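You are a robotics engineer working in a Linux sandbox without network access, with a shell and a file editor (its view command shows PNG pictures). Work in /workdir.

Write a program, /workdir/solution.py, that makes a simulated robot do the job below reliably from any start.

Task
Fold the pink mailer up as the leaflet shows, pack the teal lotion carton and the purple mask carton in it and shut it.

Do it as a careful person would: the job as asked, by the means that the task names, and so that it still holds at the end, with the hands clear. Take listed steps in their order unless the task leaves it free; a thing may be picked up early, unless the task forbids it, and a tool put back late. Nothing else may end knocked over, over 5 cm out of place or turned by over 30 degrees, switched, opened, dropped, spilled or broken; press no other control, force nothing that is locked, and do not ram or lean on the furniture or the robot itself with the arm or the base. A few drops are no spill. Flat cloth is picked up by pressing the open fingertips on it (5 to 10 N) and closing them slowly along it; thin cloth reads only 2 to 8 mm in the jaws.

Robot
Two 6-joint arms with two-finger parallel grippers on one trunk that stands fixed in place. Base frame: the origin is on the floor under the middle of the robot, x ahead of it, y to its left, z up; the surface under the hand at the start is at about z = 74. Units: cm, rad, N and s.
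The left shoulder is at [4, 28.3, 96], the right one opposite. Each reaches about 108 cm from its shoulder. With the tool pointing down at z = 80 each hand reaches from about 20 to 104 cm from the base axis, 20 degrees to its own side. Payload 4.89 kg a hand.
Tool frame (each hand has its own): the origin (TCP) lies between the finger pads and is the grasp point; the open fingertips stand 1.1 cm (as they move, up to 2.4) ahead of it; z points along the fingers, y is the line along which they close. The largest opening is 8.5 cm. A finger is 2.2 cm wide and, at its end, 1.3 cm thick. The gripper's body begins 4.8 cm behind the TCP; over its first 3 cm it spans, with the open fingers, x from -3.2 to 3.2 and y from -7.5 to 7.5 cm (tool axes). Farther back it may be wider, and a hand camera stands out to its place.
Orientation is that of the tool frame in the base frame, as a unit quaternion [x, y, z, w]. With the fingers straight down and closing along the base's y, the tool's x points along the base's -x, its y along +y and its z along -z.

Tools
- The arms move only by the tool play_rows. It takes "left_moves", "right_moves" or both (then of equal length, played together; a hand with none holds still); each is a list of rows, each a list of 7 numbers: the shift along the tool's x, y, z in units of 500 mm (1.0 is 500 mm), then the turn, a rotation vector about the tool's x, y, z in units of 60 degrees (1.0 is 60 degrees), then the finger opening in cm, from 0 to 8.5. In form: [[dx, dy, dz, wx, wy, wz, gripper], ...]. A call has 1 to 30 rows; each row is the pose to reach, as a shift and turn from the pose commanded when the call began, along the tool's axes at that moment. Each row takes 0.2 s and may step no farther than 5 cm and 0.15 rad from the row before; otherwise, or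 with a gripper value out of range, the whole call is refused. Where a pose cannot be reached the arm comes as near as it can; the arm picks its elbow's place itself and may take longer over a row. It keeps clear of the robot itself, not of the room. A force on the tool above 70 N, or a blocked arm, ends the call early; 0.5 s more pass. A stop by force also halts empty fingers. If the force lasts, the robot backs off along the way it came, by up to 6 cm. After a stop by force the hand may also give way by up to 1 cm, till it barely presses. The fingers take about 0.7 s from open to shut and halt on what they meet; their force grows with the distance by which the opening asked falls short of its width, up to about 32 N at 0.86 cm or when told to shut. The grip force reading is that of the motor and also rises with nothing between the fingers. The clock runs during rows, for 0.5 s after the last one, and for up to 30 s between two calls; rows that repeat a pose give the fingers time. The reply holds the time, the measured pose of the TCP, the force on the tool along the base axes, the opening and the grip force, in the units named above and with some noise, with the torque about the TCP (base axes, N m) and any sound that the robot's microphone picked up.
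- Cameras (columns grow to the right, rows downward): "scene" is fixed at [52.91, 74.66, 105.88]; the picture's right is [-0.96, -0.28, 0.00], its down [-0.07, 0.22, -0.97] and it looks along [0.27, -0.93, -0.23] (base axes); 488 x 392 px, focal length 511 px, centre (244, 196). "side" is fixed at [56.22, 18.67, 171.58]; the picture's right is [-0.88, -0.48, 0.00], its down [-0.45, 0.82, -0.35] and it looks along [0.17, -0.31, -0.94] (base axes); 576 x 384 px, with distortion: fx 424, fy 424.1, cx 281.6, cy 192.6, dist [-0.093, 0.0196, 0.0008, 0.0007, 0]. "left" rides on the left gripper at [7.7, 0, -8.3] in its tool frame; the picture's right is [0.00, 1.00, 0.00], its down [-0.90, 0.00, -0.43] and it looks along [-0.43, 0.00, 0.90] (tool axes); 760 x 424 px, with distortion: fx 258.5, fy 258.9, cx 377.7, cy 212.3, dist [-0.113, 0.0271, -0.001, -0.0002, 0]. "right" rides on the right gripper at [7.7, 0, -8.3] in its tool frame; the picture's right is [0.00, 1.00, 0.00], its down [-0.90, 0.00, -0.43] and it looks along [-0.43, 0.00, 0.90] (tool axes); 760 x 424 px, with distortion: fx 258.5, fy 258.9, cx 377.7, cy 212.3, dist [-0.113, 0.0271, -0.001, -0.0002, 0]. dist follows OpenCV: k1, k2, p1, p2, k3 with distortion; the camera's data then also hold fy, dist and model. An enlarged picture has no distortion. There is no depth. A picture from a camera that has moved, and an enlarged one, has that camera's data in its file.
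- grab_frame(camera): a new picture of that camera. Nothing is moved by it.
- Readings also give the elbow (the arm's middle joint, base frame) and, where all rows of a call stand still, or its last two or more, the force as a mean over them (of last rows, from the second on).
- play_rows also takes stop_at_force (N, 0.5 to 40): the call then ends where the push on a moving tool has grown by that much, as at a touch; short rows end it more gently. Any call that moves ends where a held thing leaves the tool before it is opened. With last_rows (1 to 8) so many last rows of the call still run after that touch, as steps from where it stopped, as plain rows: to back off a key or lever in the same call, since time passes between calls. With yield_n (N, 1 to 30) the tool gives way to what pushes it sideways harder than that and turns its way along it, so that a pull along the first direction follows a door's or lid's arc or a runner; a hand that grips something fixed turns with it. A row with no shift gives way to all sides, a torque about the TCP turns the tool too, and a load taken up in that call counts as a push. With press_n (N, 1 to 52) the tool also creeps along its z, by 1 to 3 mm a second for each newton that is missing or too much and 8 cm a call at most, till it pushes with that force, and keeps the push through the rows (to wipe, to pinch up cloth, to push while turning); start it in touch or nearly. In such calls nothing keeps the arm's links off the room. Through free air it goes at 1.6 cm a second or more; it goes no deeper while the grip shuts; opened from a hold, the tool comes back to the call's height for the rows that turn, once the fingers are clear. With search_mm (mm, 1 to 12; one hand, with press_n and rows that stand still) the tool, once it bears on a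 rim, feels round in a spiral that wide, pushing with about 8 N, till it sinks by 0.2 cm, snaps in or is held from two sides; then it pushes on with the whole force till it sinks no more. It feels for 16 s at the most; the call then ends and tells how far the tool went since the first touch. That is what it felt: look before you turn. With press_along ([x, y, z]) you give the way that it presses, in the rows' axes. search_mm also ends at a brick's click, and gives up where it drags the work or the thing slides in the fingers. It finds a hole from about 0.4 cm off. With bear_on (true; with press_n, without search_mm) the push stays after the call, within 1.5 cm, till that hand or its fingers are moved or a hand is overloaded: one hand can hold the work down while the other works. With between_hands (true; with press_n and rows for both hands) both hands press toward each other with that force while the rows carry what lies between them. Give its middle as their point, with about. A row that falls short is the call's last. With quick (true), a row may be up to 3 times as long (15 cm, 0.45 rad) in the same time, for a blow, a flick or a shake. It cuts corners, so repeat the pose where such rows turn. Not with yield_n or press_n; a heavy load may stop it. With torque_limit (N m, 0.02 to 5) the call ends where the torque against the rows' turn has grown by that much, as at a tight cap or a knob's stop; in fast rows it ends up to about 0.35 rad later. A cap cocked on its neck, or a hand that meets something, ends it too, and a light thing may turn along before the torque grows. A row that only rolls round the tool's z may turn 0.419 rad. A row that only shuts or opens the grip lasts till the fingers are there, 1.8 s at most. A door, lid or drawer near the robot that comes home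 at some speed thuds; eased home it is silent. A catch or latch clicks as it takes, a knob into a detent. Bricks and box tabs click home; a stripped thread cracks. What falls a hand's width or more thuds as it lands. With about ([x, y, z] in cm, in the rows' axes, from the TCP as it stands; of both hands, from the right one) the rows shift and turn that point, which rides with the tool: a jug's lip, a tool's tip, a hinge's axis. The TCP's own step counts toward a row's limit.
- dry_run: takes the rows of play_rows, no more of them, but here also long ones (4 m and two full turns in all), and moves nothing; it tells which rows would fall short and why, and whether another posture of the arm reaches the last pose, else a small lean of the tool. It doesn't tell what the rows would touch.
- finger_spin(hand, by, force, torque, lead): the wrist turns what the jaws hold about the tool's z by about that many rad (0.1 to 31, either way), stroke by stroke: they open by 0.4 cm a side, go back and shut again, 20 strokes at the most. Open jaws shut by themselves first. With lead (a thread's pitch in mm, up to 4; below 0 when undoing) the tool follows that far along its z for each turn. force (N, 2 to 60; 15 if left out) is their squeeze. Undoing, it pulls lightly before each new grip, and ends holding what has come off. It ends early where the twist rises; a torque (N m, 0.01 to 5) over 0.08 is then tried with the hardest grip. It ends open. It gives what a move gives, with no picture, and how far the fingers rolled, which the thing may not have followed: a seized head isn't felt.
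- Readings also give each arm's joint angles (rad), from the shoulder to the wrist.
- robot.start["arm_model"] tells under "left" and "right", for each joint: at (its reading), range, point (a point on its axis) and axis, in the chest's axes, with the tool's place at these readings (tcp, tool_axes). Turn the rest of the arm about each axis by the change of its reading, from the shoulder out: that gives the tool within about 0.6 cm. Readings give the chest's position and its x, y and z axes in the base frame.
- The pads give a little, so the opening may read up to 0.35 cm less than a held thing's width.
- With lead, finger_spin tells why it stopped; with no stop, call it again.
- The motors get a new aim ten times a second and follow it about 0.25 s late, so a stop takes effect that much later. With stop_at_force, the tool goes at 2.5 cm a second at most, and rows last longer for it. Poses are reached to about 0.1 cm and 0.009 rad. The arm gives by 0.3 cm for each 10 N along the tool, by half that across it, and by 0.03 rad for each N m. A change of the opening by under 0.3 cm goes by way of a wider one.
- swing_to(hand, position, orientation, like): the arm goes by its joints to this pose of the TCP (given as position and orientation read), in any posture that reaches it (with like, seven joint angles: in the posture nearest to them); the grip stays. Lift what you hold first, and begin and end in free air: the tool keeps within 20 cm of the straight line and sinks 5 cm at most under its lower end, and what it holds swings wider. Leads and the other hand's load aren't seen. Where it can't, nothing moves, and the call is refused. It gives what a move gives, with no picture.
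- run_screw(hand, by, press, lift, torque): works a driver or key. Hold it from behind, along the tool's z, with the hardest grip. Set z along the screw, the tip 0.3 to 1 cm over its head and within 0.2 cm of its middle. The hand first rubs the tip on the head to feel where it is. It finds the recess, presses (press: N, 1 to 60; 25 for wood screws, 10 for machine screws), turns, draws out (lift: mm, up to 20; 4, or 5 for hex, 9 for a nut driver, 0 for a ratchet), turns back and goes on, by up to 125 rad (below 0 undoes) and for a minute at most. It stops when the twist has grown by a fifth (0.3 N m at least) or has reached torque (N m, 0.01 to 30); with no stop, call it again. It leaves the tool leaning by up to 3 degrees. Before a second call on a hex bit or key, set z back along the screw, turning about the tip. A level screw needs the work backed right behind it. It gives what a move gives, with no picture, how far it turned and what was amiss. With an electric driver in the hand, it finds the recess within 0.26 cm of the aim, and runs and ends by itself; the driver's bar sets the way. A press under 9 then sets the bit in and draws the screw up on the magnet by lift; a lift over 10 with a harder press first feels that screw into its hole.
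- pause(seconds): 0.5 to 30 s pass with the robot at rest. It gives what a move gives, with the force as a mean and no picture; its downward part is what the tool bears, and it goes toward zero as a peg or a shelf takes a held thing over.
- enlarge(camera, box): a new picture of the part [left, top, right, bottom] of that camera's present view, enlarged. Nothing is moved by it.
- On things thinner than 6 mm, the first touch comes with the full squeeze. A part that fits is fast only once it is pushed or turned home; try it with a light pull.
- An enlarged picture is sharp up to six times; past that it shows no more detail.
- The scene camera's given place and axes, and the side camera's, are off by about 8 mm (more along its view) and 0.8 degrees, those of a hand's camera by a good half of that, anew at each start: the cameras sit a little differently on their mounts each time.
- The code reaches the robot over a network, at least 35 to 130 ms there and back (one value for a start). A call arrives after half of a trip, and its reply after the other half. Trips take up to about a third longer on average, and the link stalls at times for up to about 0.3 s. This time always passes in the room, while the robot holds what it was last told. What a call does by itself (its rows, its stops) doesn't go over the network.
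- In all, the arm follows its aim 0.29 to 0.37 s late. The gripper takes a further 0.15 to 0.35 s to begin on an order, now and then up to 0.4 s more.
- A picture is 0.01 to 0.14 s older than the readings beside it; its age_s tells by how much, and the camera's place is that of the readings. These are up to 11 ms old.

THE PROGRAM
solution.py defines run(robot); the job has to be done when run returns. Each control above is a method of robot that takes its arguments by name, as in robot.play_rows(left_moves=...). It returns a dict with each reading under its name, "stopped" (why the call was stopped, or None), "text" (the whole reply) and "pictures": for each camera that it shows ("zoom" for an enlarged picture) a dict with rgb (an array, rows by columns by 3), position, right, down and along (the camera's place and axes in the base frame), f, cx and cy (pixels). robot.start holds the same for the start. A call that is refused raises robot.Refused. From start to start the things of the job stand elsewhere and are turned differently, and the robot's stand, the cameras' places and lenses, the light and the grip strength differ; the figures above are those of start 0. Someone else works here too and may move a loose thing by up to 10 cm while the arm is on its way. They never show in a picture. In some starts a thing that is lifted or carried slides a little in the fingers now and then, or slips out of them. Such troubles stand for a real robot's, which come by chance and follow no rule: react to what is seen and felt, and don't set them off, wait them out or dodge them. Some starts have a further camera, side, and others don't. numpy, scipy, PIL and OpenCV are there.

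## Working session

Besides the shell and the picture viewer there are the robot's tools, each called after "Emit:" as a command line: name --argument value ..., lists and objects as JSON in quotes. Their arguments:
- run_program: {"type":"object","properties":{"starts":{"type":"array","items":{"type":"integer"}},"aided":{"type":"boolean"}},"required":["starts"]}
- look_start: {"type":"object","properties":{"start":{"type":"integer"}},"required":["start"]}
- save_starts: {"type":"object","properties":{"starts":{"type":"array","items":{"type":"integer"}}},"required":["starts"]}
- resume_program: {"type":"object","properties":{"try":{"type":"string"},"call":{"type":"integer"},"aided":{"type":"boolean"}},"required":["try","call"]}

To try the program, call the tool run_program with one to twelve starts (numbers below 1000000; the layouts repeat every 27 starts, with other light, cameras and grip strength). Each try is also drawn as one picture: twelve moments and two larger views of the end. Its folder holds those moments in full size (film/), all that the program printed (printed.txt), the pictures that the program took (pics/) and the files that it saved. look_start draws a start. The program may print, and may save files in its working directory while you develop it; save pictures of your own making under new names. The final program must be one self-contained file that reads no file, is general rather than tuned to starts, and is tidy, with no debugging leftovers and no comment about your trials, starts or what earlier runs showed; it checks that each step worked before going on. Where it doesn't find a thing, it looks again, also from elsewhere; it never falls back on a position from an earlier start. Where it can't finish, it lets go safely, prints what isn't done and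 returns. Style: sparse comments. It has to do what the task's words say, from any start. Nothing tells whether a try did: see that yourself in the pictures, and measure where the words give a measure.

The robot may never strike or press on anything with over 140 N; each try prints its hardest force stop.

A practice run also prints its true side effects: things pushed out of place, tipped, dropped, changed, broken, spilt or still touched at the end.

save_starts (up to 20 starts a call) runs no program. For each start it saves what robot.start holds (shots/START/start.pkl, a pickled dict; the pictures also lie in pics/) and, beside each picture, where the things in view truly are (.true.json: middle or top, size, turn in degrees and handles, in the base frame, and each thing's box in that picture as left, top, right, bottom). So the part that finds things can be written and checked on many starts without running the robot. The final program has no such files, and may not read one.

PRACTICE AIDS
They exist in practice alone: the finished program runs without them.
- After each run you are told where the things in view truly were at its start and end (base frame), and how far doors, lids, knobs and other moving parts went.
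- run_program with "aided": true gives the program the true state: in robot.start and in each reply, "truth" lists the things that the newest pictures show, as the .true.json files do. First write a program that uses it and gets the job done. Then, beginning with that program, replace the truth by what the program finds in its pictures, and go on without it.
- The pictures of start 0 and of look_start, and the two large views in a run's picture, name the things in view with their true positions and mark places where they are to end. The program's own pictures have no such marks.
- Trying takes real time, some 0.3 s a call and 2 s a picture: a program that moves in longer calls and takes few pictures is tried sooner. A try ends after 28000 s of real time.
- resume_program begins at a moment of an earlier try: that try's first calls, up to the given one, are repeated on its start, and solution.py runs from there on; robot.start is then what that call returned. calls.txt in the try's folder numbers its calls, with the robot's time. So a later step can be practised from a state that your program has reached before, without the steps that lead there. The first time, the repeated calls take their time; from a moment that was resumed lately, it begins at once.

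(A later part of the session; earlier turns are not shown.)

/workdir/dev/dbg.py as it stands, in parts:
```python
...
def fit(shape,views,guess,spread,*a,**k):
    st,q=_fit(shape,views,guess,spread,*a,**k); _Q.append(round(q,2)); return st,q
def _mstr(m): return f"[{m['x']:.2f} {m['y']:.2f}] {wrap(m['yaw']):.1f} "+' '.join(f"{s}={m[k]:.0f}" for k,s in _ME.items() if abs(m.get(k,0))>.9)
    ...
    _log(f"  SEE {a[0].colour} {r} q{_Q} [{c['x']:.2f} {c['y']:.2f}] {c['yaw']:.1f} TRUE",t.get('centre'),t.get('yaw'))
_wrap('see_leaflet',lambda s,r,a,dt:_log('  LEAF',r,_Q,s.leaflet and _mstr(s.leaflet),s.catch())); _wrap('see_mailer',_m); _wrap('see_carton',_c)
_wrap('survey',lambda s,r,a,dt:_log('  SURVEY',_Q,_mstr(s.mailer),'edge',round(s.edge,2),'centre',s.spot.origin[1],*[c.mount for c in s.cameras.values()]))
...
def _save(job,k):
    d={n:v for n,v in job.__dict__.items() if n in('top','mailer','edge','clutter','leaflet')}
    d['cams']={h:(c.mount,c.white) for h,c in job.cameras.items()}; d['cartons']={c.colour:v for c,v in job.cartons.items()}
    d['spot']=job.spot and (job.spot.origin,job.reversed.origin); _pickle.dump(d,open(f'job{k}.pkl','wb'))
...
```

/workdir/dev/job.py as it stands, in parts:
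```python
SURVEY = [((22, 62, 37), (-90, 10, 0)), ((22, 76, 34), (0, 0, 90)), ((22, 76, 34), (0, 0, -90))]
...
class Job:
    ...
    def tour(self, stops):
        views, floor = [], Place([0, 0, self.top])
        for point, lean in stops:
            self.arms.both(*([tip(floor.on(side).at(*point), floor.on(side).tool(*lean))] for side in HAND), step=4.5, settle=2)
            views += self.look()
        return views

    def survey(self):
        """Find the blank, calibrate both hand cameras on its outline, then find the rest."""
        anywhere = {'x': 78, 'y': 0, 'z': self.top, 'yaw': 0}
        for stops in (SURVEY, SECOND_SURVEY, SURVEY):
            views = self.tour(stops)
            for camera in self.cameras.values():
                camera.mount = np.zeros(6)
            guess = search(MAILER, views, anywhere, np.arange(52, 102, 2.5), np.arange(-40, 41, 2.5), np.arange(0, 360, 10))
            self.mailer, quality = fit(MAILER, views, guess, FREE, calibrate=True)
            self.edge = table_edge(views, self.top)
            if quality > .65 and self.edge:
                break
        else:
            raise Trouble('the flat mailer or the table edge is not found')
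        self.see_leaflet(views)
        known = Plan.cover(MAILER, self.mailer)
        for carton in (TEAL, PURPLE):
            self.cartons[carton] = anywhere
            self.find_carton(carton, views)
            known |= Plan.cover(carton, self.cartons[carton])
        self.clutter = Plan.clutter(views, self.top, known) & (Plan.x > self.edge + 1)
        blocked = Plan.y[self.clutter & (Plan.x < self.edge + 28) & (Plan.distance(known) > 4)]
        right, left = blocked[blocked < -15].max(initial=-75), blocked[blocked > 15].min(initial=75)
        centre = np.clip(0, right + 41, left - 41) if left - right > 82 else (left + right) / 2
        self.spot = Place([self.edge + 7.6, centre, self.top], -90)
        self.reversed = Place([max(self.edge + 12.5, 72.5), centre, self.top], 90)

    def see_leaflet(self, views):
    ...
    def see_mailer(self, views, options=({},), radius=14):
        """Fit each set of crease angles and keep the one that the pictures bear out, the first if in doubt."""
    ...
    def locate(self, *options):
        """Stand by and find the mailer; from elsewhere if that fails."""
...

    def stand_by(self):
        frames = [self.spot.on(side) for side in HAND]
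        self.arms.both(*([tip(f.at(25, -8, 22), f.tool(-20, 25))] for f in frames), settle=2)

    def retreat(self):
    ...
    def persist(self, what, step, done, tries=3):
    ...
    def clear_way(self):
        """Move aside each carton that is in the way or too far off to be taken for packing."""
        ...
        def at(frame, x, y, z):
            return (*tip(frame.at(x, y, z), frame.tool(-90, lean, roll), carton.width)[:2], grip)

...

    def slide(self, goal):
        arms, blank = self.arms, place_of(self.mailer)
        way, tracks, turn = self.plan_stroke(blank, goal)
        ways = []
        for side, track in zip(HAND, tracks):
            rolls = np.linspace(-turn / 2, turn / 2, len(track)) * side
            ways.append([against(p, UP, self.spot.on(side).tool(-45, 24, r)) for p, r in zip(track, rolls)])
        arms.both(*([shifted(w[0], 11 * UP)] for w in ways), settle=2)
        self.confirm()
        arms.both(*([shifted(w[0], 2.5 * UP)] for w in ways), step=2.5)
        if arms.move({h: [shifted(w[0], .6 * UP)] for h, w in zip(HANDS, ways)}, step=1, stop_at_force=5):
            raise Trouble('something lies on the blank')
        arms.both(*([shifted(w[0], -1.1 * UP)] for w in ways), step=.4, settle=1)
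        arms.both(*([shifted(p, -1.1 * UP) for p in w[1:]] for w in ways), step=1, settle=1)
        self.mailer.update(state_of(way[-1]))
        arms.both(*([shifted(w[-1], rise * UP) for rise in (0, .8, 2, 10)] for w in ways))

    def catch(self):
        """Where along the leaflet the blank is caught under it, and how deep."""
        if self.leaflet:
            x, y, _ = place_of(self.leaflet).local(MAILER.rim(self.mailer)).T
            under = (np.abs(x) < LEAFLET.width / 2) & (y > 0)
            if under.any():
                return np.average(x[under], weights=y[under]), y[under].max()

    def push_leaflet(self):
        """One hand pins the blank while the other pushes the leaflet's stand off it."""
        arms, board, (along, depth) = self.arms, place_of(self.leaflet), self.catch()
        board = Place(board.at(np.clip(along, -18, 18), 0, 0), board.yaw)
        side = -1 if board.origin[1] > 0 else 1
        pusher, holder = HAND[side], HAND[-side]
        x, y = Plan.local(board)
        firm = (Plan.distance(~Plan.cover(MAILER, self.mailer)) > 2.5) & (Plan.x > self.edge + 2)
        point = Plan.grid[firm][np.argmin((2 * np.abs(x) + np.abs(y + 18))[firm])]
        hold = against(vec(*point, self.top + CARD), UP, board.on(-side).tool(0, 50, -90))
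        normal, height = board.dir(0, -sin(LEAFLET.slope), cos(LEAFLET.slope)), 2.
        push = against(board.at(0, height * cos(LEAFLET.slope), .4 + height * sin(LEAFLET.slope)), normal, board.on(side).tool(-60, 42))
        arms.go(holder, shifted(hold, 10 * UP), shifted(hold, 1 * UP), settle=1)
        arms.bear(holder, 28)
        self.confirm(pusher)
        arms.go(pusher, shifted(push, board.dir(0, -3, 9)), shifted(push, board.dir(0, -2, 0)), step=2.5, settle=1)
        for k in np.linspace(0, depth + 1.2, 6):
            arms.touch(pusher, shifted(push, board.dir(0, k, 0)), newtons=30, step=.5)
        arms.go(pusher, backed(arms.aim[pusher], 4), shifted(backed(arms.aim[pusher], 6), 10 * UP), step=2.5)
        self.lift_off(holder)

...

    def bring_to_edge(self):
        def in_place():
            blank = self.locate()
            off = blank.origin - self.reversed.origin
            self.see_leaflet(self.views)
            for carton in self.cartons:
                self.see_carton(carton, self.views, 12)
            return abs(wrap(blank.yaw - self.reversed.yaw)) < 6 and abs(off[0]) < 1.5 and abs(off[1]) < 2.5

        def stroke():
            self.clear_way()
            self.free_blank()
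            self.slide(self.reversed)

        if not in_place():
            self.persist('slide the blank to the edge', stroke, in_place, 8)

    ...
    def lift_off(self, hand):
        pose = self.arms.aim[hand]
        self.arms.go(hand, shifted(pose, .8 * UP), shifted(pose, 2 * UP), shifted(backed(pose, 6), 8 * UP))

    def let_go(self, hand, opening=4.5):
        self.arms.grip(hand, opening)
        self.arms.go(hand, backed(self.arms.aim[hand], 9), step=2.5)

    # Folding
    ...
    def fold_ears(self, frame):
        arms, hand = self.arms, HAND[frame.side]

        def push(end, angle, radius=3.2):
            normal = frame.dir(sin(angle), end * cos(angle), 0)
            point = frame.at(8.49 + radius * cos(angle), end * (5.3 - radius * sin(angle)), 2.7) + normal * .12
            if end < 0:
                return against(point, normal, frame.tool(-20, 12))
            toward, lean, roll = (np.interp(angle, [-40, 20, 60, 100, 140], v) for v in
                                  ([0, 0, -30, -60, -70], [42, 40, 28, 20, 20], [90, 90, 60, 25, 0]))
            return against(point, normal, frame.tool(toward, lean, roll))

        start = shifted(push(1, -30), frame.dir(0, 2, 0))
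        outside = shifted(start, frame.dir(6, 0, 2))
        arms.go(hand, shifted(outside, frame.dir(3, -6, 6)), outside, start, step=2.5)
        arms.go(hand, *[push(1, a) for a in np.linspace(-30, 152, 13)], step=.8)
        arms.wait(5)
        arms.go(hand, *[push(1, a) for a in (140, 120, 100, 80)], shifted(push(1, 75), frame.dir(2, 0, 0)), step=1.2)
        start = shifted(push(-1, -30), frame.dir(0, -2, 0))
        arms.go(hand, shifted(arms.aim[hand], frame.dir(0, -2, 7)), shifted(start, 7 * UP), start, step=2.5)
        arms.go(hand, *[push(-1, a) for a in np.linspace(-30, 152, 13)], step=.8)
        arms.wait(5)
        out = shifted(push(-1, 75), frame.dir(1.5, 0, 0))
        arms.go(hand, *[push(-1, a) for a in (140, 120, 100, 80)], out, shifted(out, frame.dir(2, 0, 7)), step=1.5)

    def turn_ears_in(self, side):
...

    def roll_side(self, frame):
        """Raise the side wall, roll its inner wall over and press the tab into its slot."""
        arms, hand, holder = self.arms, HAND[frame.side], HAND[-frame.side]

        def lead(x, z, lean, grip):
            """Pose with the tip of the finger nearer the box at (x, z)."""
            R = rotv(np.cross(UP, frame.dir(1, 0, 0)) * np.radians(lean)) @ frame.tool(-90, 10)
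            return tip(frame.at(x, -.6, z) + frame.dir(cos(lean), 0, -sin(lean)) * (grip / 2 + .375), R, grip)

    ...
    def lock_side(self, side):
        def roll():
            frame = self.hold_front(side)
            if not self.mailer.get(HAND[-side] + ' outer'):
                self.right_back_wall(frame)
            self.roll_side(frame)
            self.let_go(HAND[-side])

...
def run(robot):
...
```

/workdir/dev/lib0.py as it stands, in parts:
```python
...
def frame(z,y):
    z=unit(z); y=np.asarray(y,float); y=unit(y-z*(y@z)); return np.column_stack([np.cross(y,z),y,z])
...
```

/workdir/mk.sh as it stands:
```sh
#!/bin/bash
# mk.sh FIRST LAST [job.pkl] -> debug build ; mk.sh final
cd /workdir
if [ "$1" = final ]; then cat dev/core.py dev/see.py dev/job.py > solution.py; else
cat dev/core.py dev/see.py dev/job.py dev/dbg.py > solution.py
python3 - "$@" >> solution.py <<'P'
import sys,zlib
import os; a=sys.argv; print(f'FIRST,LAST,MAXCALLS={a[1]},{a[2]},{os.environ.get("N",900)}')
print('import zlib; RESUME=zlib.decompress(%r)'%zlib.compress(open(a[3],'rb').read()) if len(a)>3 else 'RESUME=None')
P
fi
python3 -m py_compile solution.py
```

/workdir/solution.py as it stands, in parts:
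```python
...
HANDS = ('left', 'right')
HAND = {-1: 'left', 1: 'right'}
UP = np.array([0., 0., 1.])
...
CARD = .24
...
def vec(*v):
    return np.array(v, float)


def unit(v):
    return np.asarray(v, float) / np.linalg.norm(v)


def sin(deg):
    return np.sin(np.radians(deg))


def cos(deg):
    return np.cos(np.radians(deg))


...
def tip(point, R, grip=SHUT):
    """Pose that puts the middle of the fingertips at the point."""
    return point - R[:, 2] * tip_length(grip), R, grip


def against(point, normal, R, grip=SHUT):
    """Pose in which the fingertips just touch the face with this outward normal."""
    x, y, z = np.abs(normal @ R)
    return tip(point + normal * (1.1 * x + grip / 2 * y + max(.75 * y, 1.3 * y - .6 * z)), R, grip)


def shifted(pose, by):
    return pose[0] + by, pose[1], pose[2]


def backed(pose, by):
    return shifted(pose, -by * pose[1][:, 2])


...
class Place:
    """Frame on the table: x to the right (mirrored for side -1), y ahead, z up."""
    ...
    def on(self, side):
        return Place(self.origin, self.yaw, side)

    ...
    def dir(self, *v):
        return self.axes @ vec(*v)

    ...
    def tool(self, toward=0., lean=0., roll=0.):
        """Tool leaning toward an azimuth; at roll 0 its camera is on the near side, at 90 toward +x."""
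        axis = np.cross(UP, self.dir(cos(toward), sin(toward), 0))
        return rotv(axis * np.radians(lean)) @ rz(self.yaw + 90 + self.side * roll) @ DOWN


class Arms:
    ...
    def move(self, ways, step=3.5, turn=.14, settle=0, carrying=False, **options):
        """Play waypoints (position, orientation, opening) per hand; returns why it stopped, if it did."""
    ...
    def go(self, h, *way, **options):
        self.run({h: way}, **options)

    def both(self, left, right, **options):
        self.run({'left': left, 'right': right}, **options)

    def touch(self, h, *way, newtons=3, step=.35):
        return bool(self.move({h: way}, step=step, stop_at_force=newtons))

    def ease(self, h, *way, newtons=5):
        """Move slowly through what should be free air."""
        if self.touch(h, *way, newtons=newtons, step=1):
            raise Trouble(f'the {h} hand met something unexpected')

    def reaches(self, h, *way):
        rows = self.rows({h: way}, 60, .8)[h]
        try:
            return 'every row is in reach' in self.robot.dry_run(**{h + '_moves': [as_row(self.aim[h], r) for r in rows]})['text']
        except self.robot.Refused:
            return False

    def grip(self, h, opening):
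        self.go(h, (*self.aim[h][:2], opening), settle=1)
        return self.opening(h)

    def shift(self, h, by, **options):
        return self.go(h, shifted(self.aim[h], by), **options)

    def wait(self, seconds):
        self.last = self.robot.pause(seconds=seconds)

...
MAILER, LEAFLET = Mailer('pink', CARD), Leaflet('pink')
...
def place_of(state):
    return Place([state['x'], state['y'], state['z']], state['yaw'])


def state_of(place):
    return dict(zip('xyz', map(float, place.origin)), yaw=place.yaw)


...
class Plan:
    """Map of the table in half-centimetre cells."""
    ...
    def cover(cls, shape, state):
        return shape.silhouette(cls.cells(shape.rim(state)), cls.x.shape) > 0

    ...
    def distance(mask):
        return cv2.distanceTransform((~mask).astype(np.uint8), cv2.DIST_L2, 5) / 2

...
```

View /workdir/m.png

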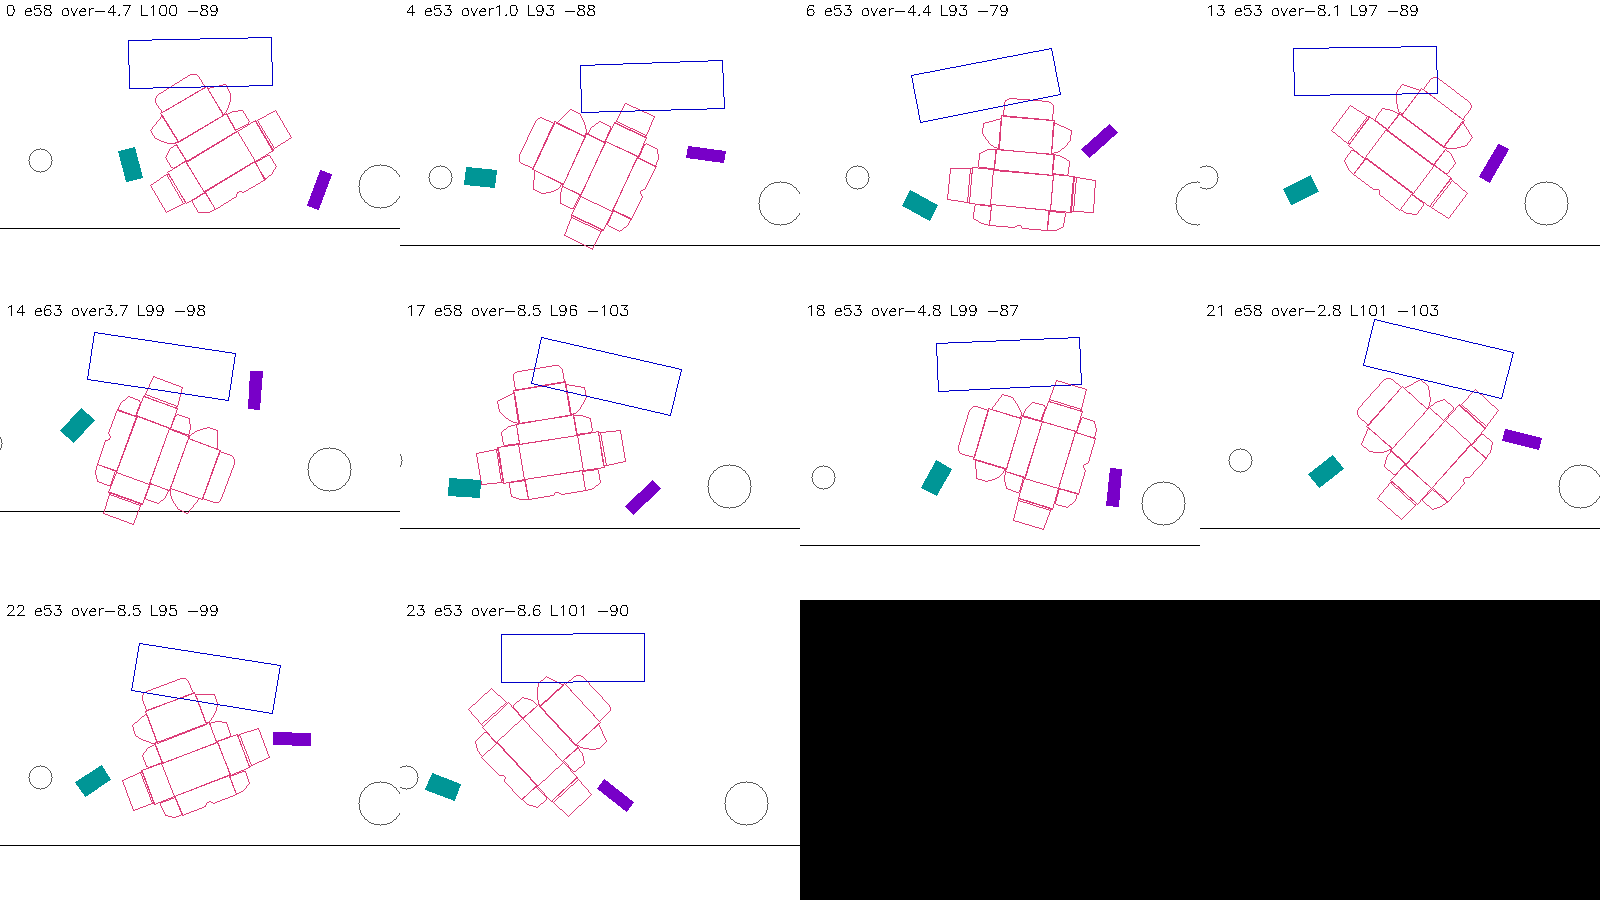

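```bash
cd /workdir; python3 - <<'P'
s=open('dev/job.py').read()
a=s.index("    def push_leaflet(self):"); b=s.index("    def bring_to_edge(self):")
s=s[:a]+'''    def near_corner(self):
        firm = Plan.distance(~Plan.cover(MAILER, self.mailer)) > 1.6
        return vec(*Plan.grid[firm][np.argmin((Plan.x + .05 * np.abs(Plan.y - self.mailer['y']))[firm])], self.top + CARD / 2)

    def on_board(self, leaflet, along, side):
        """Pose with the fingertips against the foot of the leaflet's board."""
        board, slope = place_of(leaflet), LEAFLET.slope
        point = board.at(along, 2 * cos(slope), .4 + 2 * sin(slope))
        return against(point, board.dir(0, -sin(slope), cos(slope)), board.on(side).tool(-60, 42))

    def pull_free(self):
        """Draw the blank until a corner overhangs the table, pinch it there and push the leaflet off."""
        arms, blank, (along, depth) = self.arms, place_of(self.mailer), self.catch()
        side = 1 if place_of(self.leaflet).at(along, 0, 0)[1] > 0 else -1
        hand, pusher = HAND[side], HAND[-side]
        draw = max(self.near_corner()[0] - self.edge + 3.5, depth + self.leaflet['x'] - self.home['x'], 0)
        self.slide(Place(blank.origin - vec(1.35 * draw, 0, 0), blank.yaw), pusher)
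        self.stand_by(side)
        views = self.look(hand)
        corner = self.see_mailer(views) and self.see_leaflet(views) and self.catch() and [self.near_corner()]
        if not corner or corner[0][0] > self.edge - 2.4:
            return self.lift_off(pusher)
        for toward in (-60, -50, -40, -30):
            R = self.spot.on(side).tool(toward, 90, toward)
            pinch = (*tip(corner[0] + 1.1 * R[:, 2], R)[:2], 4)
            way = shifted(backed(pinch, 3), 12 * UP), backed(pinch, 3)
            if arms.reaches(hand, *way, pinch):
                break
        arms.go(hand, way[0])
        arms.ease(hand, way[1], pinch)
        self.pinch(hand)
        self.lift_off(pusher)
        along, depth = self.catch()
        push = self.on_board(self.leaflet, np.clip(along, -18, 18), -side)
        ahead = unit((push[0] - corner[0]) * [1, 1, 0])
        arms.go(pusher, shifted(push, 9 * UP - 3 * ahead), shifted(push, -2 * ahead), step=2.5)
        for k in np.linspace(0, depth + 2.5, 6):
            arms.touch(pusher, shifted(push, k * ahead), newtons=40, step=.4)
        arms.go(pusher, backed(arms.aim[pusher], 4), shifted(backed(arms.aim[pusher], 6), 10 * UP), step=2.5)
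        self.let_go(hand, 4, 4)
        arms.shift(hand, 14 * UP)

    def put_leaflet_back(self):
        now, goal = ({HAND[side]: self.on_board(state, 12 * side, side) for side in HAND} for state in (self.leaflet, self.home))
        self.arms.run({h: [shifted(pose, vec(-4, 0, 10)), shifted(pose, vec(-2, 0, 0))] for h, pose in now.items()})
        self.arms.move({h: [pose] for h, pose in goal.items()}, step=.7, stop_at_force=15)
        self.arms.run({h: [backed(self.arms.aim[h], 12)] for h in HANDS})

    def free_blank(self):
        def look():
            self.locate()
            return self.see_leaflet(self.views) or self.see_leaflet(self.tour(SURVEY[:1]))

        if self.catch():
            self.persist('free the blank from the leaflet', self.pull_free, lambda: look() and not self.catch(), 5)
            for _ in range(2):
                if self.leaflet['x'] < self.home['x'] - 2 or abs(self.leaflet['yaw'] - self.home['yaw']) > 10:
                    self.put_leaflet_back()
                    look()

'''+s[b:]
s=s.replace('''    def slide(self, goal):
''','''    def slide(self, goal, stay=None):
''')
s=s.replace('''        arms.both(*([shifted(w[0], -1.1 * UP)] for w in ways), step=.4, settle=1)
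        arms.both(*([shifted(p, -1.1 * UP) for p in w[1:]] for w in ways), step=1, settle=1)
        self.mailer.update(state_of(way[-1]))
        arms.both(*([shifted(w[-1], rise * UP) for rise in (0, .8, 2, 10)] for w in ways))
''','''        arms.both(*([shifted(w[0], -.75 * UP)] for w in ways), step=.4, settle=1)
        arms.both(*([shifted(p, -.75 * UP) for p in w[1:]] for w in ways), step=.8, settle=1)
        self.mailer.update(state_of(way[-1]))
        arms.run({h: [shifted(w[-1], rise * UP) for rise in (0, .8, 2, 10)] for h, w in zip(HANDS, ways) if h != stay})
''')
s=s.replace('''    def stand_by(self):
        frames = [self.spot.on(side) for side in HAND]
        self.arms.both(*([tip(f.at(25, -8, 22), f.tool(-20, 25))] for f in frames), settle=2)
''','''    def stand_by(self, *sides):
        frames = [self.spot.on(side) for side in sides or HAND]
        self.arms.run({HAND[f.side]: [tip(f.at(25, -8, 22), f.tool(-20, 25))] for f in frames}, settle=2)
''')
s=s.replace('''    def let_go(self, hand, opening=4.5):
        self.arms.grip(hand, opening)
        self.arms.go(hand, backed(self.arms.aim[hand], 9), step=2.5)
''','''    def let_go(self, hand, opening=4.5, back=9):
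        self.arms.grip(hand, opening)
        self.arms.go(hand, backed(self.arms.aim[hand], back), step=2.5)
''')
s=s.replace('''        self.see_leaflet(views)
        known =''','''        self.see_leaflet(views)
        self.home = self.leaflet
        known =''')
s=s.replace('''            self.clear_way()
            self.free_blank()
''','''            self.free_blank()
            self.clear_way()
''')
# ears
s=s.replace('''        arms.go(hand, *[push(1, a) for a in np.linspace(-30, 152, 13)], step=.8)
        arms.wait(5)
        arms.go(hand, *[push(1, a) for a in (140, 120, 100, 80)], shifted(push(1, 75), frame.dir(2, 0, 0)), step=1.2)
''','''        arms.go(hand, *[push(1, a) for a in np.linspace(-30, 158, 13)], step=.8)
        arms.wait(5)
        arms.go(hand, *[push(1, a) for a in (140, 120, 100, 80)], step=.45)
        arms.shift(hand, frame.dir(2.3, 0, 0))
''')
s=s.replace('''        arms.go(hand, *[push(-1, a) for a in np.linspace(-30, 152, 13)], step=.8)
        arms.wait(5)
        out = shifted(push(-1, 75), frame.dir(1.5, 0, 0))
        arms.go(hand, *[push(-1, a) for a in (140, 120, 100, 80)], out, shifted(out, frame.dir(2, 0, 7)), step=1.5)
''','''        arms.go(hand, *[push(-1, a) for a in np.linspace(-30, 158, 13)], step=.8)
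        arms.wait(5)
        arms.go(hand, *[push(-1, a) for a in (140, 120, 100, 80)], step=.45)
        arms.go(hand, shifted(arms.aim[hand], frame.dir(1.5, 0, 0)), shifted(arms.aim[hand], frame.dir(3.5, 0, 7)), step=2)
''')
s=s.replace('''    def roll_side(self, frame):''','''    def nudge_ears(self, frame):
        """An ear that has sprung out would jam the rising wall."""
        arms, hand = self.arms, HAND[frame.side]
        outside, inside = (against(frame.at(x, 0, 2.2), frame.dir(1, 0, 0), frame.tool(0, 20, 90), 1.6) for x in (11.5, 7.5))
        arms.go(hand, shifted(outside, frame.dir(3, 0, 7)), outside, step=2.5)
        arms.go(hand, inside, step=.8, settle=2)
        arms.go(hand, shifted(inside, frame.dir(2, 0, 0)), step=.3)
        arms.go(hand, shifted(outside, frame.dir(3, 0, 4)))

    def roll_side(self, frame):''')
s=s.replace('''            self.roll_side(frame)
''','''            self.nudge_ears(frame)
            self.roll_side(frame)
''')
open('dev/job.py','w').write(s)
d=open('dev/dbg.py').read()
d=d.replace("'clutter','leaflet')","'clutter','leaflet','home')").replace("_Q.append(round(q,2))","_Q.append(round(float(q),2))")
d=d.replace("s.leaflet and _mstr(s.leaflet),s.catch())","s.leaflet and _mstr(s.leaflet),s.catch() and np.round(s.catch(),1))")
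open('dev/dbg.py','w').write(d)
P
cat > dev/x1.py <<'P'

_fb=Job.free_blank
def _fb2(self):
    c=self.catch(); _fb(self)
    if c: raise SystemExit('freed')
Job.free_blank=_fb2
P
N=330 ./mk.sh 0 11; cat dev/x1.py >> solution.py
```

```text
(no output)
```

Emit:
run_program --starts '[0,4,13,17,22,21,5,9,12]' --aided true

```text
start 0: the program crashed; ended at 502 s after 331 calls; force stops 1, the hardest at 70 N; side effects: care box right inner is still touched; care box left side is still touched; picture: runs/044_start0/film.png
truly, at the start (base frame, cm): pink mailer middle [77.7, -6.1, 74.3], turned -59.0 degrees; teal lotion carton middle [76.9, 20.4, 74.9], turned -165.0 degrees; pink mailer inside top [78.0, -5.9, 74.4], turned -59.0 degrees; purple mask carton middle [69.4, -35.1, 74.9], turned -21.0 degrees; pink mailer left inner wall middle [68.1, 9.8, 74.1], turned to 0.0 degrees (shut 90.0, open 0.0); pink mailer left wall top middle [69.8, 6.9, 74.1], turned to 0.1 degrees (shut 90.0, open 0.0); pink mailer right front ear middle [76.4, -19.5, 74.4], turned to -0.0 degrees (shut 90.0, open 0.0); pink mailer left outer wall middle [71.5, 4.0, 74.1], turned to 0.7 degrees (shut 90.0, open 0.0); pink mailer front wall middle [70.7, -10.4, 74.3], turned to 0.0 degrees (shut 90.0, open 0.0); pink mailer left front ear middle [65.2, -1.1, 74.2], turned to 0.9 degrees (shut 90.0, open 0.0); pink mailer left back ear middle [79.0, 7.2, 74.2], turned to 0.9 degrees (shut 90.0, open 0.0); teal colour bowl middle [70.3, -53.0, 76.6], turned 20.0 degrees; pink mailer right outer wall middle [83.9, -16.3, 74.4], turned to -0.6 degrees (shut 90.0, open 0.0); pink mailer right wall top middle [85.6, -19.2, 74.4], turned to -0.2 degrees (shut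 90.0, open 0.0); pink mailer right inner wall middle [87.3, -22.0, 74.4], turned to -0.1 degrees (shut 90.0, open 0.0); clamp bar middle [78.0, 44.8, 75.4], turned 0.0 degrees
truly, at the end (base frame, cm): pink mailer middle [66.5, -3.6, 74.2], turned -70.0 degrees; teal lotion carton middle [76.9, 20.4, 74.9], turned -165.0 degrees; pink mailer inside top [66.9, -3.5, 74.4], turned -70.0 degrees; purple mask carton middle [69.4, -35.1, 74.9], turned -21.0 degrees; pink mailer right inner wall middle [73.0, -21.0, 74.1], turned to 0.8 degrees (shut 90.0, open 0.0); pink mailer left outer wall middle [62.4, 7.6, 74.1], turned to 0.4 degrees (shut 90.0, open 0.0); pink mailer left wall top middle [61.2, 10.7, 74.1], turned to 0.8 degrees (shut 90.0, open 0.0); pink mailer right wall top middle [71.8, -17.9, 74.2], turned to 0.5 degrees (shut 90.0, open 0.0); pink mailer left inner wall middle [60.1, 13.8, 74.2], turned to 0.1 degrees (shut 90.0, open 0.0); pink mailer right outer wall middle [70.7, -14.8, 74.2], turned to -1.8 degrees (shut 90.0, open 0.0); pink mailer left front ear middle [55.3, 3.7, 74.2], turned to 0.9 degrees (shut 90.0, open 0.0); pink mailer left back ear middle [70.4, 9.3, 74.2], turned to 0.9 degrees (shut 90.0, open 0.0); pink mailer right front ear middle [62.7, -16.5, 74.3], turned to -0.0 degrees (shut 90.0, open 0.0); pink mailer right back ear middle [77.8, -10.9, 74.3], turned to -0.0 degrees (shut 90.0, open 0.0); pink mailer front wall middle [58.9, -6.4, 74.2], turned to 0.1 degrees (shut 90.0, open 0.0); pink mailer back wall middle [74.3, -0.7, 74.2], turned to 0.1 degrees (shut 90.0, open 0.0)
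truly, parts that move: pink mailer left inner wall turns from 90 (shut) to 0 (open) degrees: 0 at the start, 0 to 0.1 on the way, 0.1 at the end; pink mailer left wall top turns from 90 (shut) to 0 (open) degrees: 0.1 at the start, -0.1 to 1 on the way, 0.8 at the end; pink mailer right front ear turns from 90 (shut) to 0 (open) degrees: -0 at the start, -0 to -0 on the way, -0 at the end; pink mailer left outer wall turns from 90 (shut) to 0 (open) degrees: 0.7 at the start, 0.4 to 1 on the way, 0.4 at the end; pink mailer front wall turns from 90 (shut) to 0 (open) degrees: 0 at the start, 0 to 0.2 on the way, 0.1 at the end; pink mailer left front ear turns from 90 (shut) to 0 (open) degrees: 0.9 at the start, 0.7 to 1.2 on the way, 0.9 at the end; pink mailer left back ear turns from 90 (shut) to 0 (open) degrees: 0.9 at the start, 0.8 to 1.2 on the way, 0.9 at the end; pink mailer right outer wall turns from 90 (shut) to 0 (open) degrees: -0.6 at the start, -3.2 to -0.1 on the way, -1.8 at the end
free the blank from the leaflet: the right hand met something unexpected
free the blank from the leaflet: the right hand met something unexpected
free the blank from the leaflet: something lies on the blank
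free the blank from the leaflet: the right hand met something unexpected
slide the blank to the edge: could not free the blank from the leaflet
free the blank from the leaflet: the right hand met something unexpected
free the blank from the leaflet: the right hand met something unexpected
free the blank from the leaflet: something lies on the blank
free the blank from the leaflet: the right hand met something unexpected
free the blank from the leaflet: a move was stopped: stopped in row 5 (right hand): the force on the tool passed its limit at 70 N (the readings are from after the stop); the commanded pose is now the measured one
slide the blank to the edge: could not free the blank from the leaflet
free the blank from the leaflet: the right hand met something unexpected
free the blank from the leaflet: the right hand met something unexpected
free the blank from the leaflet: something lies on the blank
free the blank from the leaflet: the right hand met something unexpected
free the blank from the leaflet: the right hand met something unexpected
slide the blank to the edge: could not free the blank from the leaflet
free the blank from the leaflet: the right hand met something unexpected
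call limit

start 4: the program crashed; ended at 472 s after 331 calls; force stops 0; side effects: none; picture: runs/044_start4/film.png
truly, at the start (base frame, cm): pink mailer middle [73.4, -2.7, 74.2], turned -25.0 degrees; teal lotion carton middle [73.1, 35.2, 74.9], turned -97.0 degrees; pink mailer inside top [73.6, -2.4, 74.4], turned -25.0 degrees; purple mask carton middle [79.9, -31.2, 74.9], turned 82.0 degrees; pink mailer left lid wing middle [71.4, 16.2, 74.3], turned to -0.0 degrees (shut 90.0, open 0.0); pink mailer left back ear middle [67.2, 9.2, 74.3], turned to -0.0 degrees (shut 90.0, open 0.0); pink mailer left inner wall middle [56.7, 5.2, 74.3], turned to 0.0 degrees (shut 90.0, open 0.0); pink mailer left wall top middle [59.6, 3.8, 74.2], turned to 0.1 degrees (shut 90.0, open 0.0); pink mailer left outer wall middle [62.7, 2.4, 74.2], turned to 0.1 degrees (shut 90.0, open 0.0); pink mailer lid middle [80.4, 12.0, 74.3], turned to -0.5 degrees (shut 90.0, open 0.0); pink mailer back wall middle [77.0, 4.7, 74.3], turned to -1.1 degrees (shut 90.0, open 0.0); pink mailer front wall middle [69.9, -10.1, 74.2], turned to 1.1 degrees (shut 90.0, open 0.0); pink mailer tuck flap middle [83.7, 18.9, 74.2], turned to 0.0 degrees (shut 90.0, open 0.0); pink mailer left front ear middle [60.3, -5.4, 74.2], turned to 0.2 degrees (shut 90.0, open 0.0); clamp bar middle [73.0, 44.8, 75.4], turned 0.0 degrees; pink mailer right front ear middle [79.7, -14.6, 74.2], turned to 0.2 degrees (shut 90.0, open 0.0)
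truly, at the end (base frame, cm): pink mailer middle [67.3, -9.9, 74.1], turned 1.0 degrees; teal lotion carton middle [73.1, 35.2, 74.9], turned -97.0 degrees; pink mailer inside top [67.3, -9.5, 74.3], turned 1.0 degrees; purple mask carton middle [79.9, -31.2, 74.9], turned 82.0 degrees; pink mailer tuck flap middle [66.9, 14.1, 74.2], turned to 0.0 degrees (shut 90.0, open 0.0); pink mailer front wall middle [67.4, -18.0, 74.2], turned to -0.0 degrees (shut 90.0, open 0.0); pink mailer right front ear middle [78.2, -17.7, 74.2], turned to 0.8 degrees (shut 90.0, open 0.0); pink mailer lid middle [67.0, 6.4, 74.2], turned to -0.0 degrees (shut 90.0, open 0.0); pink mailer right outer wall middle [79.2, -9.6, 74.2], turned to 0.2 degrees (shut 90.0, open 0.0); pink mailer left lid wing middle [57.1, 6.2, 74.2], turned to 0.2 degrees (shut 90.0, open 0.0); pink mailer right lid wing middle [76.9, 6.6, 74.2], turned to 0.2 degrees (shut 90.0, open 0.0); pink mailer right wall top middle [82.6, -9.6, 74.3], turned to 15.2 degrees (shut 90.0, open 0.0); pink mailer right inner wall middle [85.6, -9.5, 75.4], turned to 6.1 degrees (shut 90.0, open 0.0); pink mailer back wall middle [67.1, -1.6, 74.2], turned to 0.0 degrees (shut 90.0, open 0.0); pink mailer left front ear middle [56.7, -18.1, 74.2], turned to 0.1 degrees (shut 90.0, open 0.0); pink mailer right back ear middle [77.9, -1.6, 74.2], turned to 0.2 degrees (shut 90.0, open 0.0)
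truly, parts that move: pink mailer left lid wing turns from 90 (shut) to 0 (open) degrees: -0 at the start, -0 to 0.3 on the way, 0.2 at the end; pink mailer left back ear turns from 90 (shut) to 0 (open) degrees: -0 at the start, -0 to 0.2 on the way, 0.2 at the end; pink mailer left inner wall turns from 90 (shut) to 0 (open) degrees: 0 at the start, -0.8 to 0.1 on the way, -0.2 at the end; pink mailer left wall top turns from 90 (shut) to 0 (open) degrees: 0.1 at the start, -0.7 to 0.1 on the way, -0 at the end; pink mailer left outer wall turns from 90 (shut) to 0 (open) degrees: 0.1 at the start, 0 to 0.4 on the way, 0 at the end; pink mailer lid turns from 90 (shut) to 0 (open) degrees: -0.5 at the start, -0.7 to 1.2 on the way, -0 at the end; pink mailer back wall turns from 90 (shut) to 0 (open) degrees: -1.1 at the start, -1.8 to 0.4 on the way, 0 at the end; pink mailer front wall turns from 90 (shut) to 0 (open) degrees: 1.1 at the start, -0 to 1.2 on the way, -0 at the end
free the blank from the leaflet: a move was stopped: out of reach
free the blank from the leaflet: a move was stopped: out of reach
free the blank from the leaflet: something lies on the blank
free the blank from the leaflet: the left hand met something unexpected
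slide the blank to the edge: could not free the blank from the leaflet
free the blank from the leaflet: the left hand met something unexpected
free the blank from the leaflet: the left hand met something unexpected
free the blank from the leaflet: something lies on the blank
free the blank from the leaflet: the left hand met something unexpected
free the blank from the leaflet: the left hand met something unexpected
slide the blank to the edge: could not free the blank from the leaflet
free the blank from the leaflet: the left hand met something unexpected
free the blank from the leaflet: the left hand met something unexpected
free the blank from the leaflet: something lies on the blank
free the blank from the leaflet: the left hand met something unexpected
free the blank from the leaflet: the left hand met something unexpected
slide the blank to the edge: could not free the blank from the leaflet
call limit

start 13: the program crashed; ended at 564 s after 331 calls; force stops 0; side effects: care leaflet is still touched; picture: runs/044_start13/film.png
truly, at the start (base frame, cm): pink mailer middle [77.7, 0.1, 74.2], turned -127.0 degrees; teal lotion carton middle [69.3, 29.1, 74.9], turned -63.0 degrees; pink mailer inside top [78.0, -0.1, 74.4], turned -127.0 degrees; purple mask carton middle [77.3, -27.7, 74.9], turned -30.0 degrees; pink mailer left front ear middle [77.7, 13.6, 74.2], turned to -0.0 degrees (shut 90.0, open 0.0); clamp bar middle [73.0, 54.8, 75.4], turned 0.0 degrees; teal colour bowl middle [65.3, -43.0, 76.6], turned 20.0 degrees; tint tray middle [67.5, -69.0, 76.6], turned -90.0 degrees; pink mailer front wall middle [71.1, 5.1, 74.2], turned to 0.1 degrees (shut 90.0, open 0.0); clamp bar middle [73.0, 59.0, 75.4], turned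 0.0 degrees; bar rest middle [73.0, 59.0, 74.5], turned 0.0 degrees; pink mailer left wall top middle [86.9, 12.3, 74.2], turned to 0.2 degrees (shut 90.0, open 0.0); pink mailer left inner wall middle [88.9, 14.9, 74.2], turned to 0.4 degrees (shut 90.0, open 0.0); pink mailer left outer wall middle [84.8, 9.6, 74.2], turned to -0.7 degrees (shut 90.0, open 0.0)
truly, at the end (base frame, cm): pink mailer middle [69.5, -16.8, 74.2], turned -108.0 degrees; teal lotion carton middle [69.3, 29.1, 74.9], turned -63.0 degrees; pink mailer inside top [69.9, -16.9, 74.3], turned -108.0 degrees; purple mask carton middle [75.5, -36.6, 74.9], turned -13.0 degrees; pink mailer lid middle [85.0, -21.8, 74.3], turned to 0.1 degrees (shut 90.0, open 0.0); pink mailer left lid wing middle [88.0, -12.4, 74.3], turned to -0.4 degrees (shut 90.0, open 0.0); pink mailer tuck flap middle [92.2, -24.1, 75.1], turned to 13.9 degrees (shut 90.0, open 0.0); pink mailer right front ear middle [58.5, -24.5, 74.2], turned to -0.3 degrees (shut 90.0, open 0.0); pink mailer back wall middle [77.3, -19.3, 74.2], turned to 0.5 degrees (shut 90.0, open 0.0); pink mailer left back ear middle [80.5, -9.0, 74.2], turned to 0.4 degrees (shut 90.0, open 0.0); pink mailer front wall middle [61.8, -14.3, 74.2], turned to 0.0 degrees (shut 90.0, open 0.0); pink mailer right lid wing middle [81.9, -31.2, 74.4], turned to 0.6 degrees (shut 90.0, open 0.0); pink mailer right back ear middle [73.9, -29.5, 74.3], turned to 0.9 degrees (shut 90.0, open 0.0); pink mailer right outer wall middle [65.8, -28.1, 74.2], turned to -0.3 degrees (shut 90.0, open 0.0); pink mailer left outer wall middle [73.2, -5.5, 74.2], turned to 0.2 degrees (shut 90.0, open 0.0); pink mailer right wall top middle [64.8, -31.3, 74.2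], turned to 0.9 degrees (shut 90.0, open 0.0)
truly, parts that move: pink mailer left front ear turns from 90 (shut) to 0 (open) degrees: -0 at the start, -0 to 0.8 on the way, 0.8 at the end; pink mailer front wall turns from 90 (shut) to 0 (open) degrees: 0.1 at the start, -0.7 to 0.8 on the way, 0 at the end; pink mailer left wall top turns from 90 (shut) to 0 (open) degrees: 0.2 at the start, -0.4 to 0.2 on the way, -0.2 at the end; pink mailer left inner wall turns from 90 (shut) to 0 (open) degrees: 0.4 at the start, 0.1 to 0.4 on the way, 0.2 at the end; pink mailer left outer wall turns from 90 (shut) to 0 (open) degrees: -0.7 at the start, -0.7 to 0.6 on the way, 0.2 at the end; pink mailer right inner wall turns from 90 (shut) to 0 (open) degrees: 0.1 at the start, -0.1 to 1 on the way, 0.7 at the end; pink mailer right wall top turns from 90 (shut) to 0 (open) degrees: 0.2 at the start, -0.2 to 1.1 on the way, 0.9 at the end; pink mailer right outer wall turns from 90 (shut) to 0 (open) degrees: -0.2 at the start, -2.7 to 1 on the way, -0.3 at the end
free the blank from the leaflet: the left hand met something unexpected
free the blank from the leaflet: something lies on the blank
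free the blank from the leaflet: the left hand met something unexpected
free the blank from the leaflet: the left hand met something unexpected
free the blank from the leaflet: something lies on the blank
slide the blank to the edge: could not free the blank from the leaflet
free the blank from the leaflet: the left hand met something unexpected
free the blank from the leaflet: something lies on the blank
free the blank from the leaflet: a move was stopped: out of reach
slide the blank to the edge: could not free the blank from the leaflet
call limit

start 17: the program crashed; ended at 499 s after 331 calls; force stops 0; side effects: none; picture: runs/044_start17/film.png
truly, at the start (base frame, cm): pink mailer middle [79.0, 14.4, 74.3], turned -81.0 degrees; teal lotion carton middle [70.0, 39.8, 74.9], turned -93.0 degrees; pink mailer inside top [79.4, 14.5, 74.4], turned -81.0 degrees; purple mask carton middle [67.3, -12.7, 74.9], turned -46.0 degrees; pink mailer left inner wall middle [76.1, 32.8, 74.3], turned to -0.0 degrees (shut 90.0, open 0.0); pink mailer left front ear middle [69.4, 23.8, 74.2], turned to -0.0 degrees (shut 90.0, open 0.0); pink mailer left wall top middle [76.6, 29.5, 74.3], turned to -0.1 degrees (shut 90.0, open 0.0); clamp bar middle [78.0, 59.8, 75.4], turned 0.0 degrees; pink mailer right front ear middle [72.6, 2.5, 74.2], turned to 0.1 degrees (shut 90.0, open 0.0); pink mailer left outer wall middle [77.1, 26.2, 74.3], turned to -0.4 degrees (shut 90.0, open 0.0); clamp bar middle [78.0, 64.0, 75.4], turned 0.0 degrees; bar rest middle [78.0, 64.0, 74.5], turned 0.0 degrees; clamp bar middle [78.0, 68.2, 75.4], turned 0.0 degrees; pink mailer front wall middle [70.9, 13.1, 74.2], turned to 0.0 degrees (shut 90.0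, open 0.0); pink mailer right inner wall middle [81.8, -4.0, 74.2], turned to -0.0 degrees (shut 90.0, open 0.0); pink mailer right wall top middle [81.3, -0.7, 74.2], turned to -0.0 degrees (shut 90.0, open 0.0)
truly, at the end (base frame, cm): pink mailer middle [66.2, 14.9, 74.3], turned -77.0 degrees; teal lotion carton middle [67.5, 41.7, 74.9], turned -124.0 degrees; pink mailer inside top [66.5, 15.0, 74.5], turned -77.0 degrees; purple mask carton middle [67.3, -12.7, 74.9], turned -46.0 degrees; pink mailer left inner wall middle [62.0, 33.0, 74.3], turned to 0.8 degrees (shut 90.0, open 0.0); pink mailer left wall top middle [62.7, 29.8, 74.3], turned to 0.6 degrees (shut 90.0, open 0.0); pink mailer left outer wall middle [63.5, 26.5, 74.3], turned to -1.4 degrees (shut 90.0, open 0.0); pink mailer left front ear middle [55.9, 23.5, 74.3], turned to 0.0 degrees (shut 90.0, open 0.0); pink mailer left back ear middle [71.6, 27.2, 74.5], turned to -0.0 degrees (shut 90.0, open 0.0); pink mailer front wall middle [58.2, 13.0, 74.2], turned to -0.3 degrees (shut 90.0, open 0.0); pink mailer right inner wall middle [70.3, -3.2, 74.2], turned to 0.5 degrees (shut 90.0, open 0.0); teal colour bowl middle [70.3, -38.0, 76.6], turned 20.0 degrees; pink mailer right front ear middle [60.7, 2.6, 74.2], turned to 0.8 degrees (shut 90.0, open 0.0); pink mailer right wall top middle [69.6, 0.0, 74.2], turned to 0.4 degrees (shut 90.0, open 0.0); pink mailer left lid wing middle [79.8, 28.2, 74.5], turned to 0.7 degrees (shut 90.0, open 0.0); pink mailer back wall middle [74.2, 16.7, 74.4], turned to -0.1 degrees (shut 90.0, open 0.0)
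truly, parts that move: pink mailer left inner wall turns from 90 (shut) to 0 (open) degrees: -0 at the start, -0 to 1.2 on the way, 0.8 at the end; pink mailer left front ear turns from 90 (shut) to 0 (open) degrees: -0 at the start, -0.4 to 0.4 on the way, 0 at the end; pink mailer left wall top turns from 90 (shut) to 0 (open) degrees: -0.1 at the start, -0.2 to 0.7 on the way, 0.6 at the end; pink mailer right front ear turns from 90 (shut) to 0 (open) degrees: 0.1 at the start, 0.1 to 1.3 on the way, 0.8 at the end; pink mailer left outer wall turns from 90 (shut) to 0 (open) degrees: -0.4 at the start, -2 to 0 on the way, -1.4 at the end; pink mailer front wall turns from 90 (shut) to 0 (open) degrees: 0 at the start, -1.6 to 1 on the way, -0.3 at the end; pink mailer right inner wall turns from 90 (shut) to 0 (open) degrees: -0 at the start, -0 to 0.7 on the way, 0.5 at the end; pink mailer right wall top turns from 90 (shut) to 0 (open) degrees: -0 at the start, -0 to 0.5 on the way, 0.4 at the end
free the blank from the leaflet: the right hand met something unexpected
slide the blank to the edge: could not free the blank from the leaflet
slide the blank to the edge: could not free the blank from the leaflet
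slide the blank to the edge: could not free the blank from the leaflet
slide the blank to the edge: could not free the blank from the leaflet
call limit

start 22: the program crashed; ended at 549 s after 331 calls; force stops 1, the hardest at 70 N; side effects: none; picture: runs/044_start22/film.png
truly, at the start (base frame, cm): pink mailer middle [75.5, 1.2, 74.2], turned -69.0 degrees; teal lotion carton middle [72.1, 31.4, 74.9], turned 124.0 degrees; pink mailer inside top [75.9, 1.3, 74.4], turned -69.0 degrees; purple mask carton middle [84.4, -27.0, 74.9], turned 89.0 degrees; pink mailer left inner wall middle [69.0, 18.6, 74.1], turned to -0.0 degrees (shut 90.0, open 0.0); pink mailer right front ear middle [71.7, -11.7, 74.4], turned to -0.0 degrees (shut 90.0, open 0.0); pink mailer left wall top middle [70.1, 15.5, 74.1], turned to 0.0 degrees (shut 90.0, open 0.0); clamp bar middle [73.0, 44.8, 75.4], turned 0.0 degrees; pink mailer left front ear middle [64.2, 8.4, 74.2], turned to 0.7 degrees (shut 90.0, open 0.0); pink mailer left outer wall middle [71.3, 12.3, 74.1], turned to 0.7 degrees (shut 90.0, open 0.0); clamp bar middle [73.0, 49.0, 75.4], turned 0.0 degrees; pink mailer front wall middle [67.9, -1.7, 74.2], turned to -0.0 degrees (shut 90.0, open 0.0); bar rest middle [73.0, 49.0, 74.5], turned 0.0 degrees; pink mailer right wall top middle [80.9, -13.2, 74.3], turned to -0.0 degrees (shut 90.0, open 0.0); pink mailer right inner wall middle [82.0, -16.2, 74.2], turned to -0.0 degrees (shut 90.0, open 0.0); pink mailer right outer wall middle [79.7, -10.0, 74.3], turned to -1.3 degrees (shut 90.0, open 0.0)
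truly, at the end (base frame, cm): pink mailer middle [80.8, -12.7, 74.2], turned -68.0 degrees; teal lotion carton middle [72.1, 31.4, 74.9], turned 124.0 degrees; pink mailer inside top [81.2, -12.5, 74.4], turned -68.0 degrees; purple mask carton middle [75.8, -34.8, 74.9], turned 132.0 degrees; pink mailer front wall middle [73.2, -15.7, 74.3], turned to 0.3 degrees (shut 90.0, open 0.0); pink mailer right front ear middle [77.3, -25.7, 74.4], turned to 0.9 degrees (shut 90.0, open 0.0); clamp bar middle [73.0, 44.8, 75.4], turned 0.0 degrees; pink mailer left front ear middle [69.3, -5.7, 74.2], turned to 1.1 degrees (shut 90.0, open 0.0); teal colour bowl middle [65.3, -53.0, 76.6], turned 20.0 degrees; clamp bar middle [73.0, 49.0, 75.4], turned 0.0 degrees; pink mailer left inner wall middle [73.9, 4.5, 74.2], turned to -0.0 degrees (shut 90.0, open 0.0); bar rest middle [73.0, 49.0, 74.5], turned 0.0 degrees; pink mailer right outer wall middle [85.2, -23.7, 74.3], turned to -0.9 degrees (shut 90.0, open 0.0); clamp bar middle [73.0, 53.2, 75.4], turned 0.0 degrees; pink mailer left wall top middle [75.1, 1.5, 74.1], turned to 0.1 degrees (shut 90.0, open 0.0); pink mailer right wall top middle [86.5, -26.9, 74.3], turned to -0.1 degrees (shut 90.0, open 0.0)
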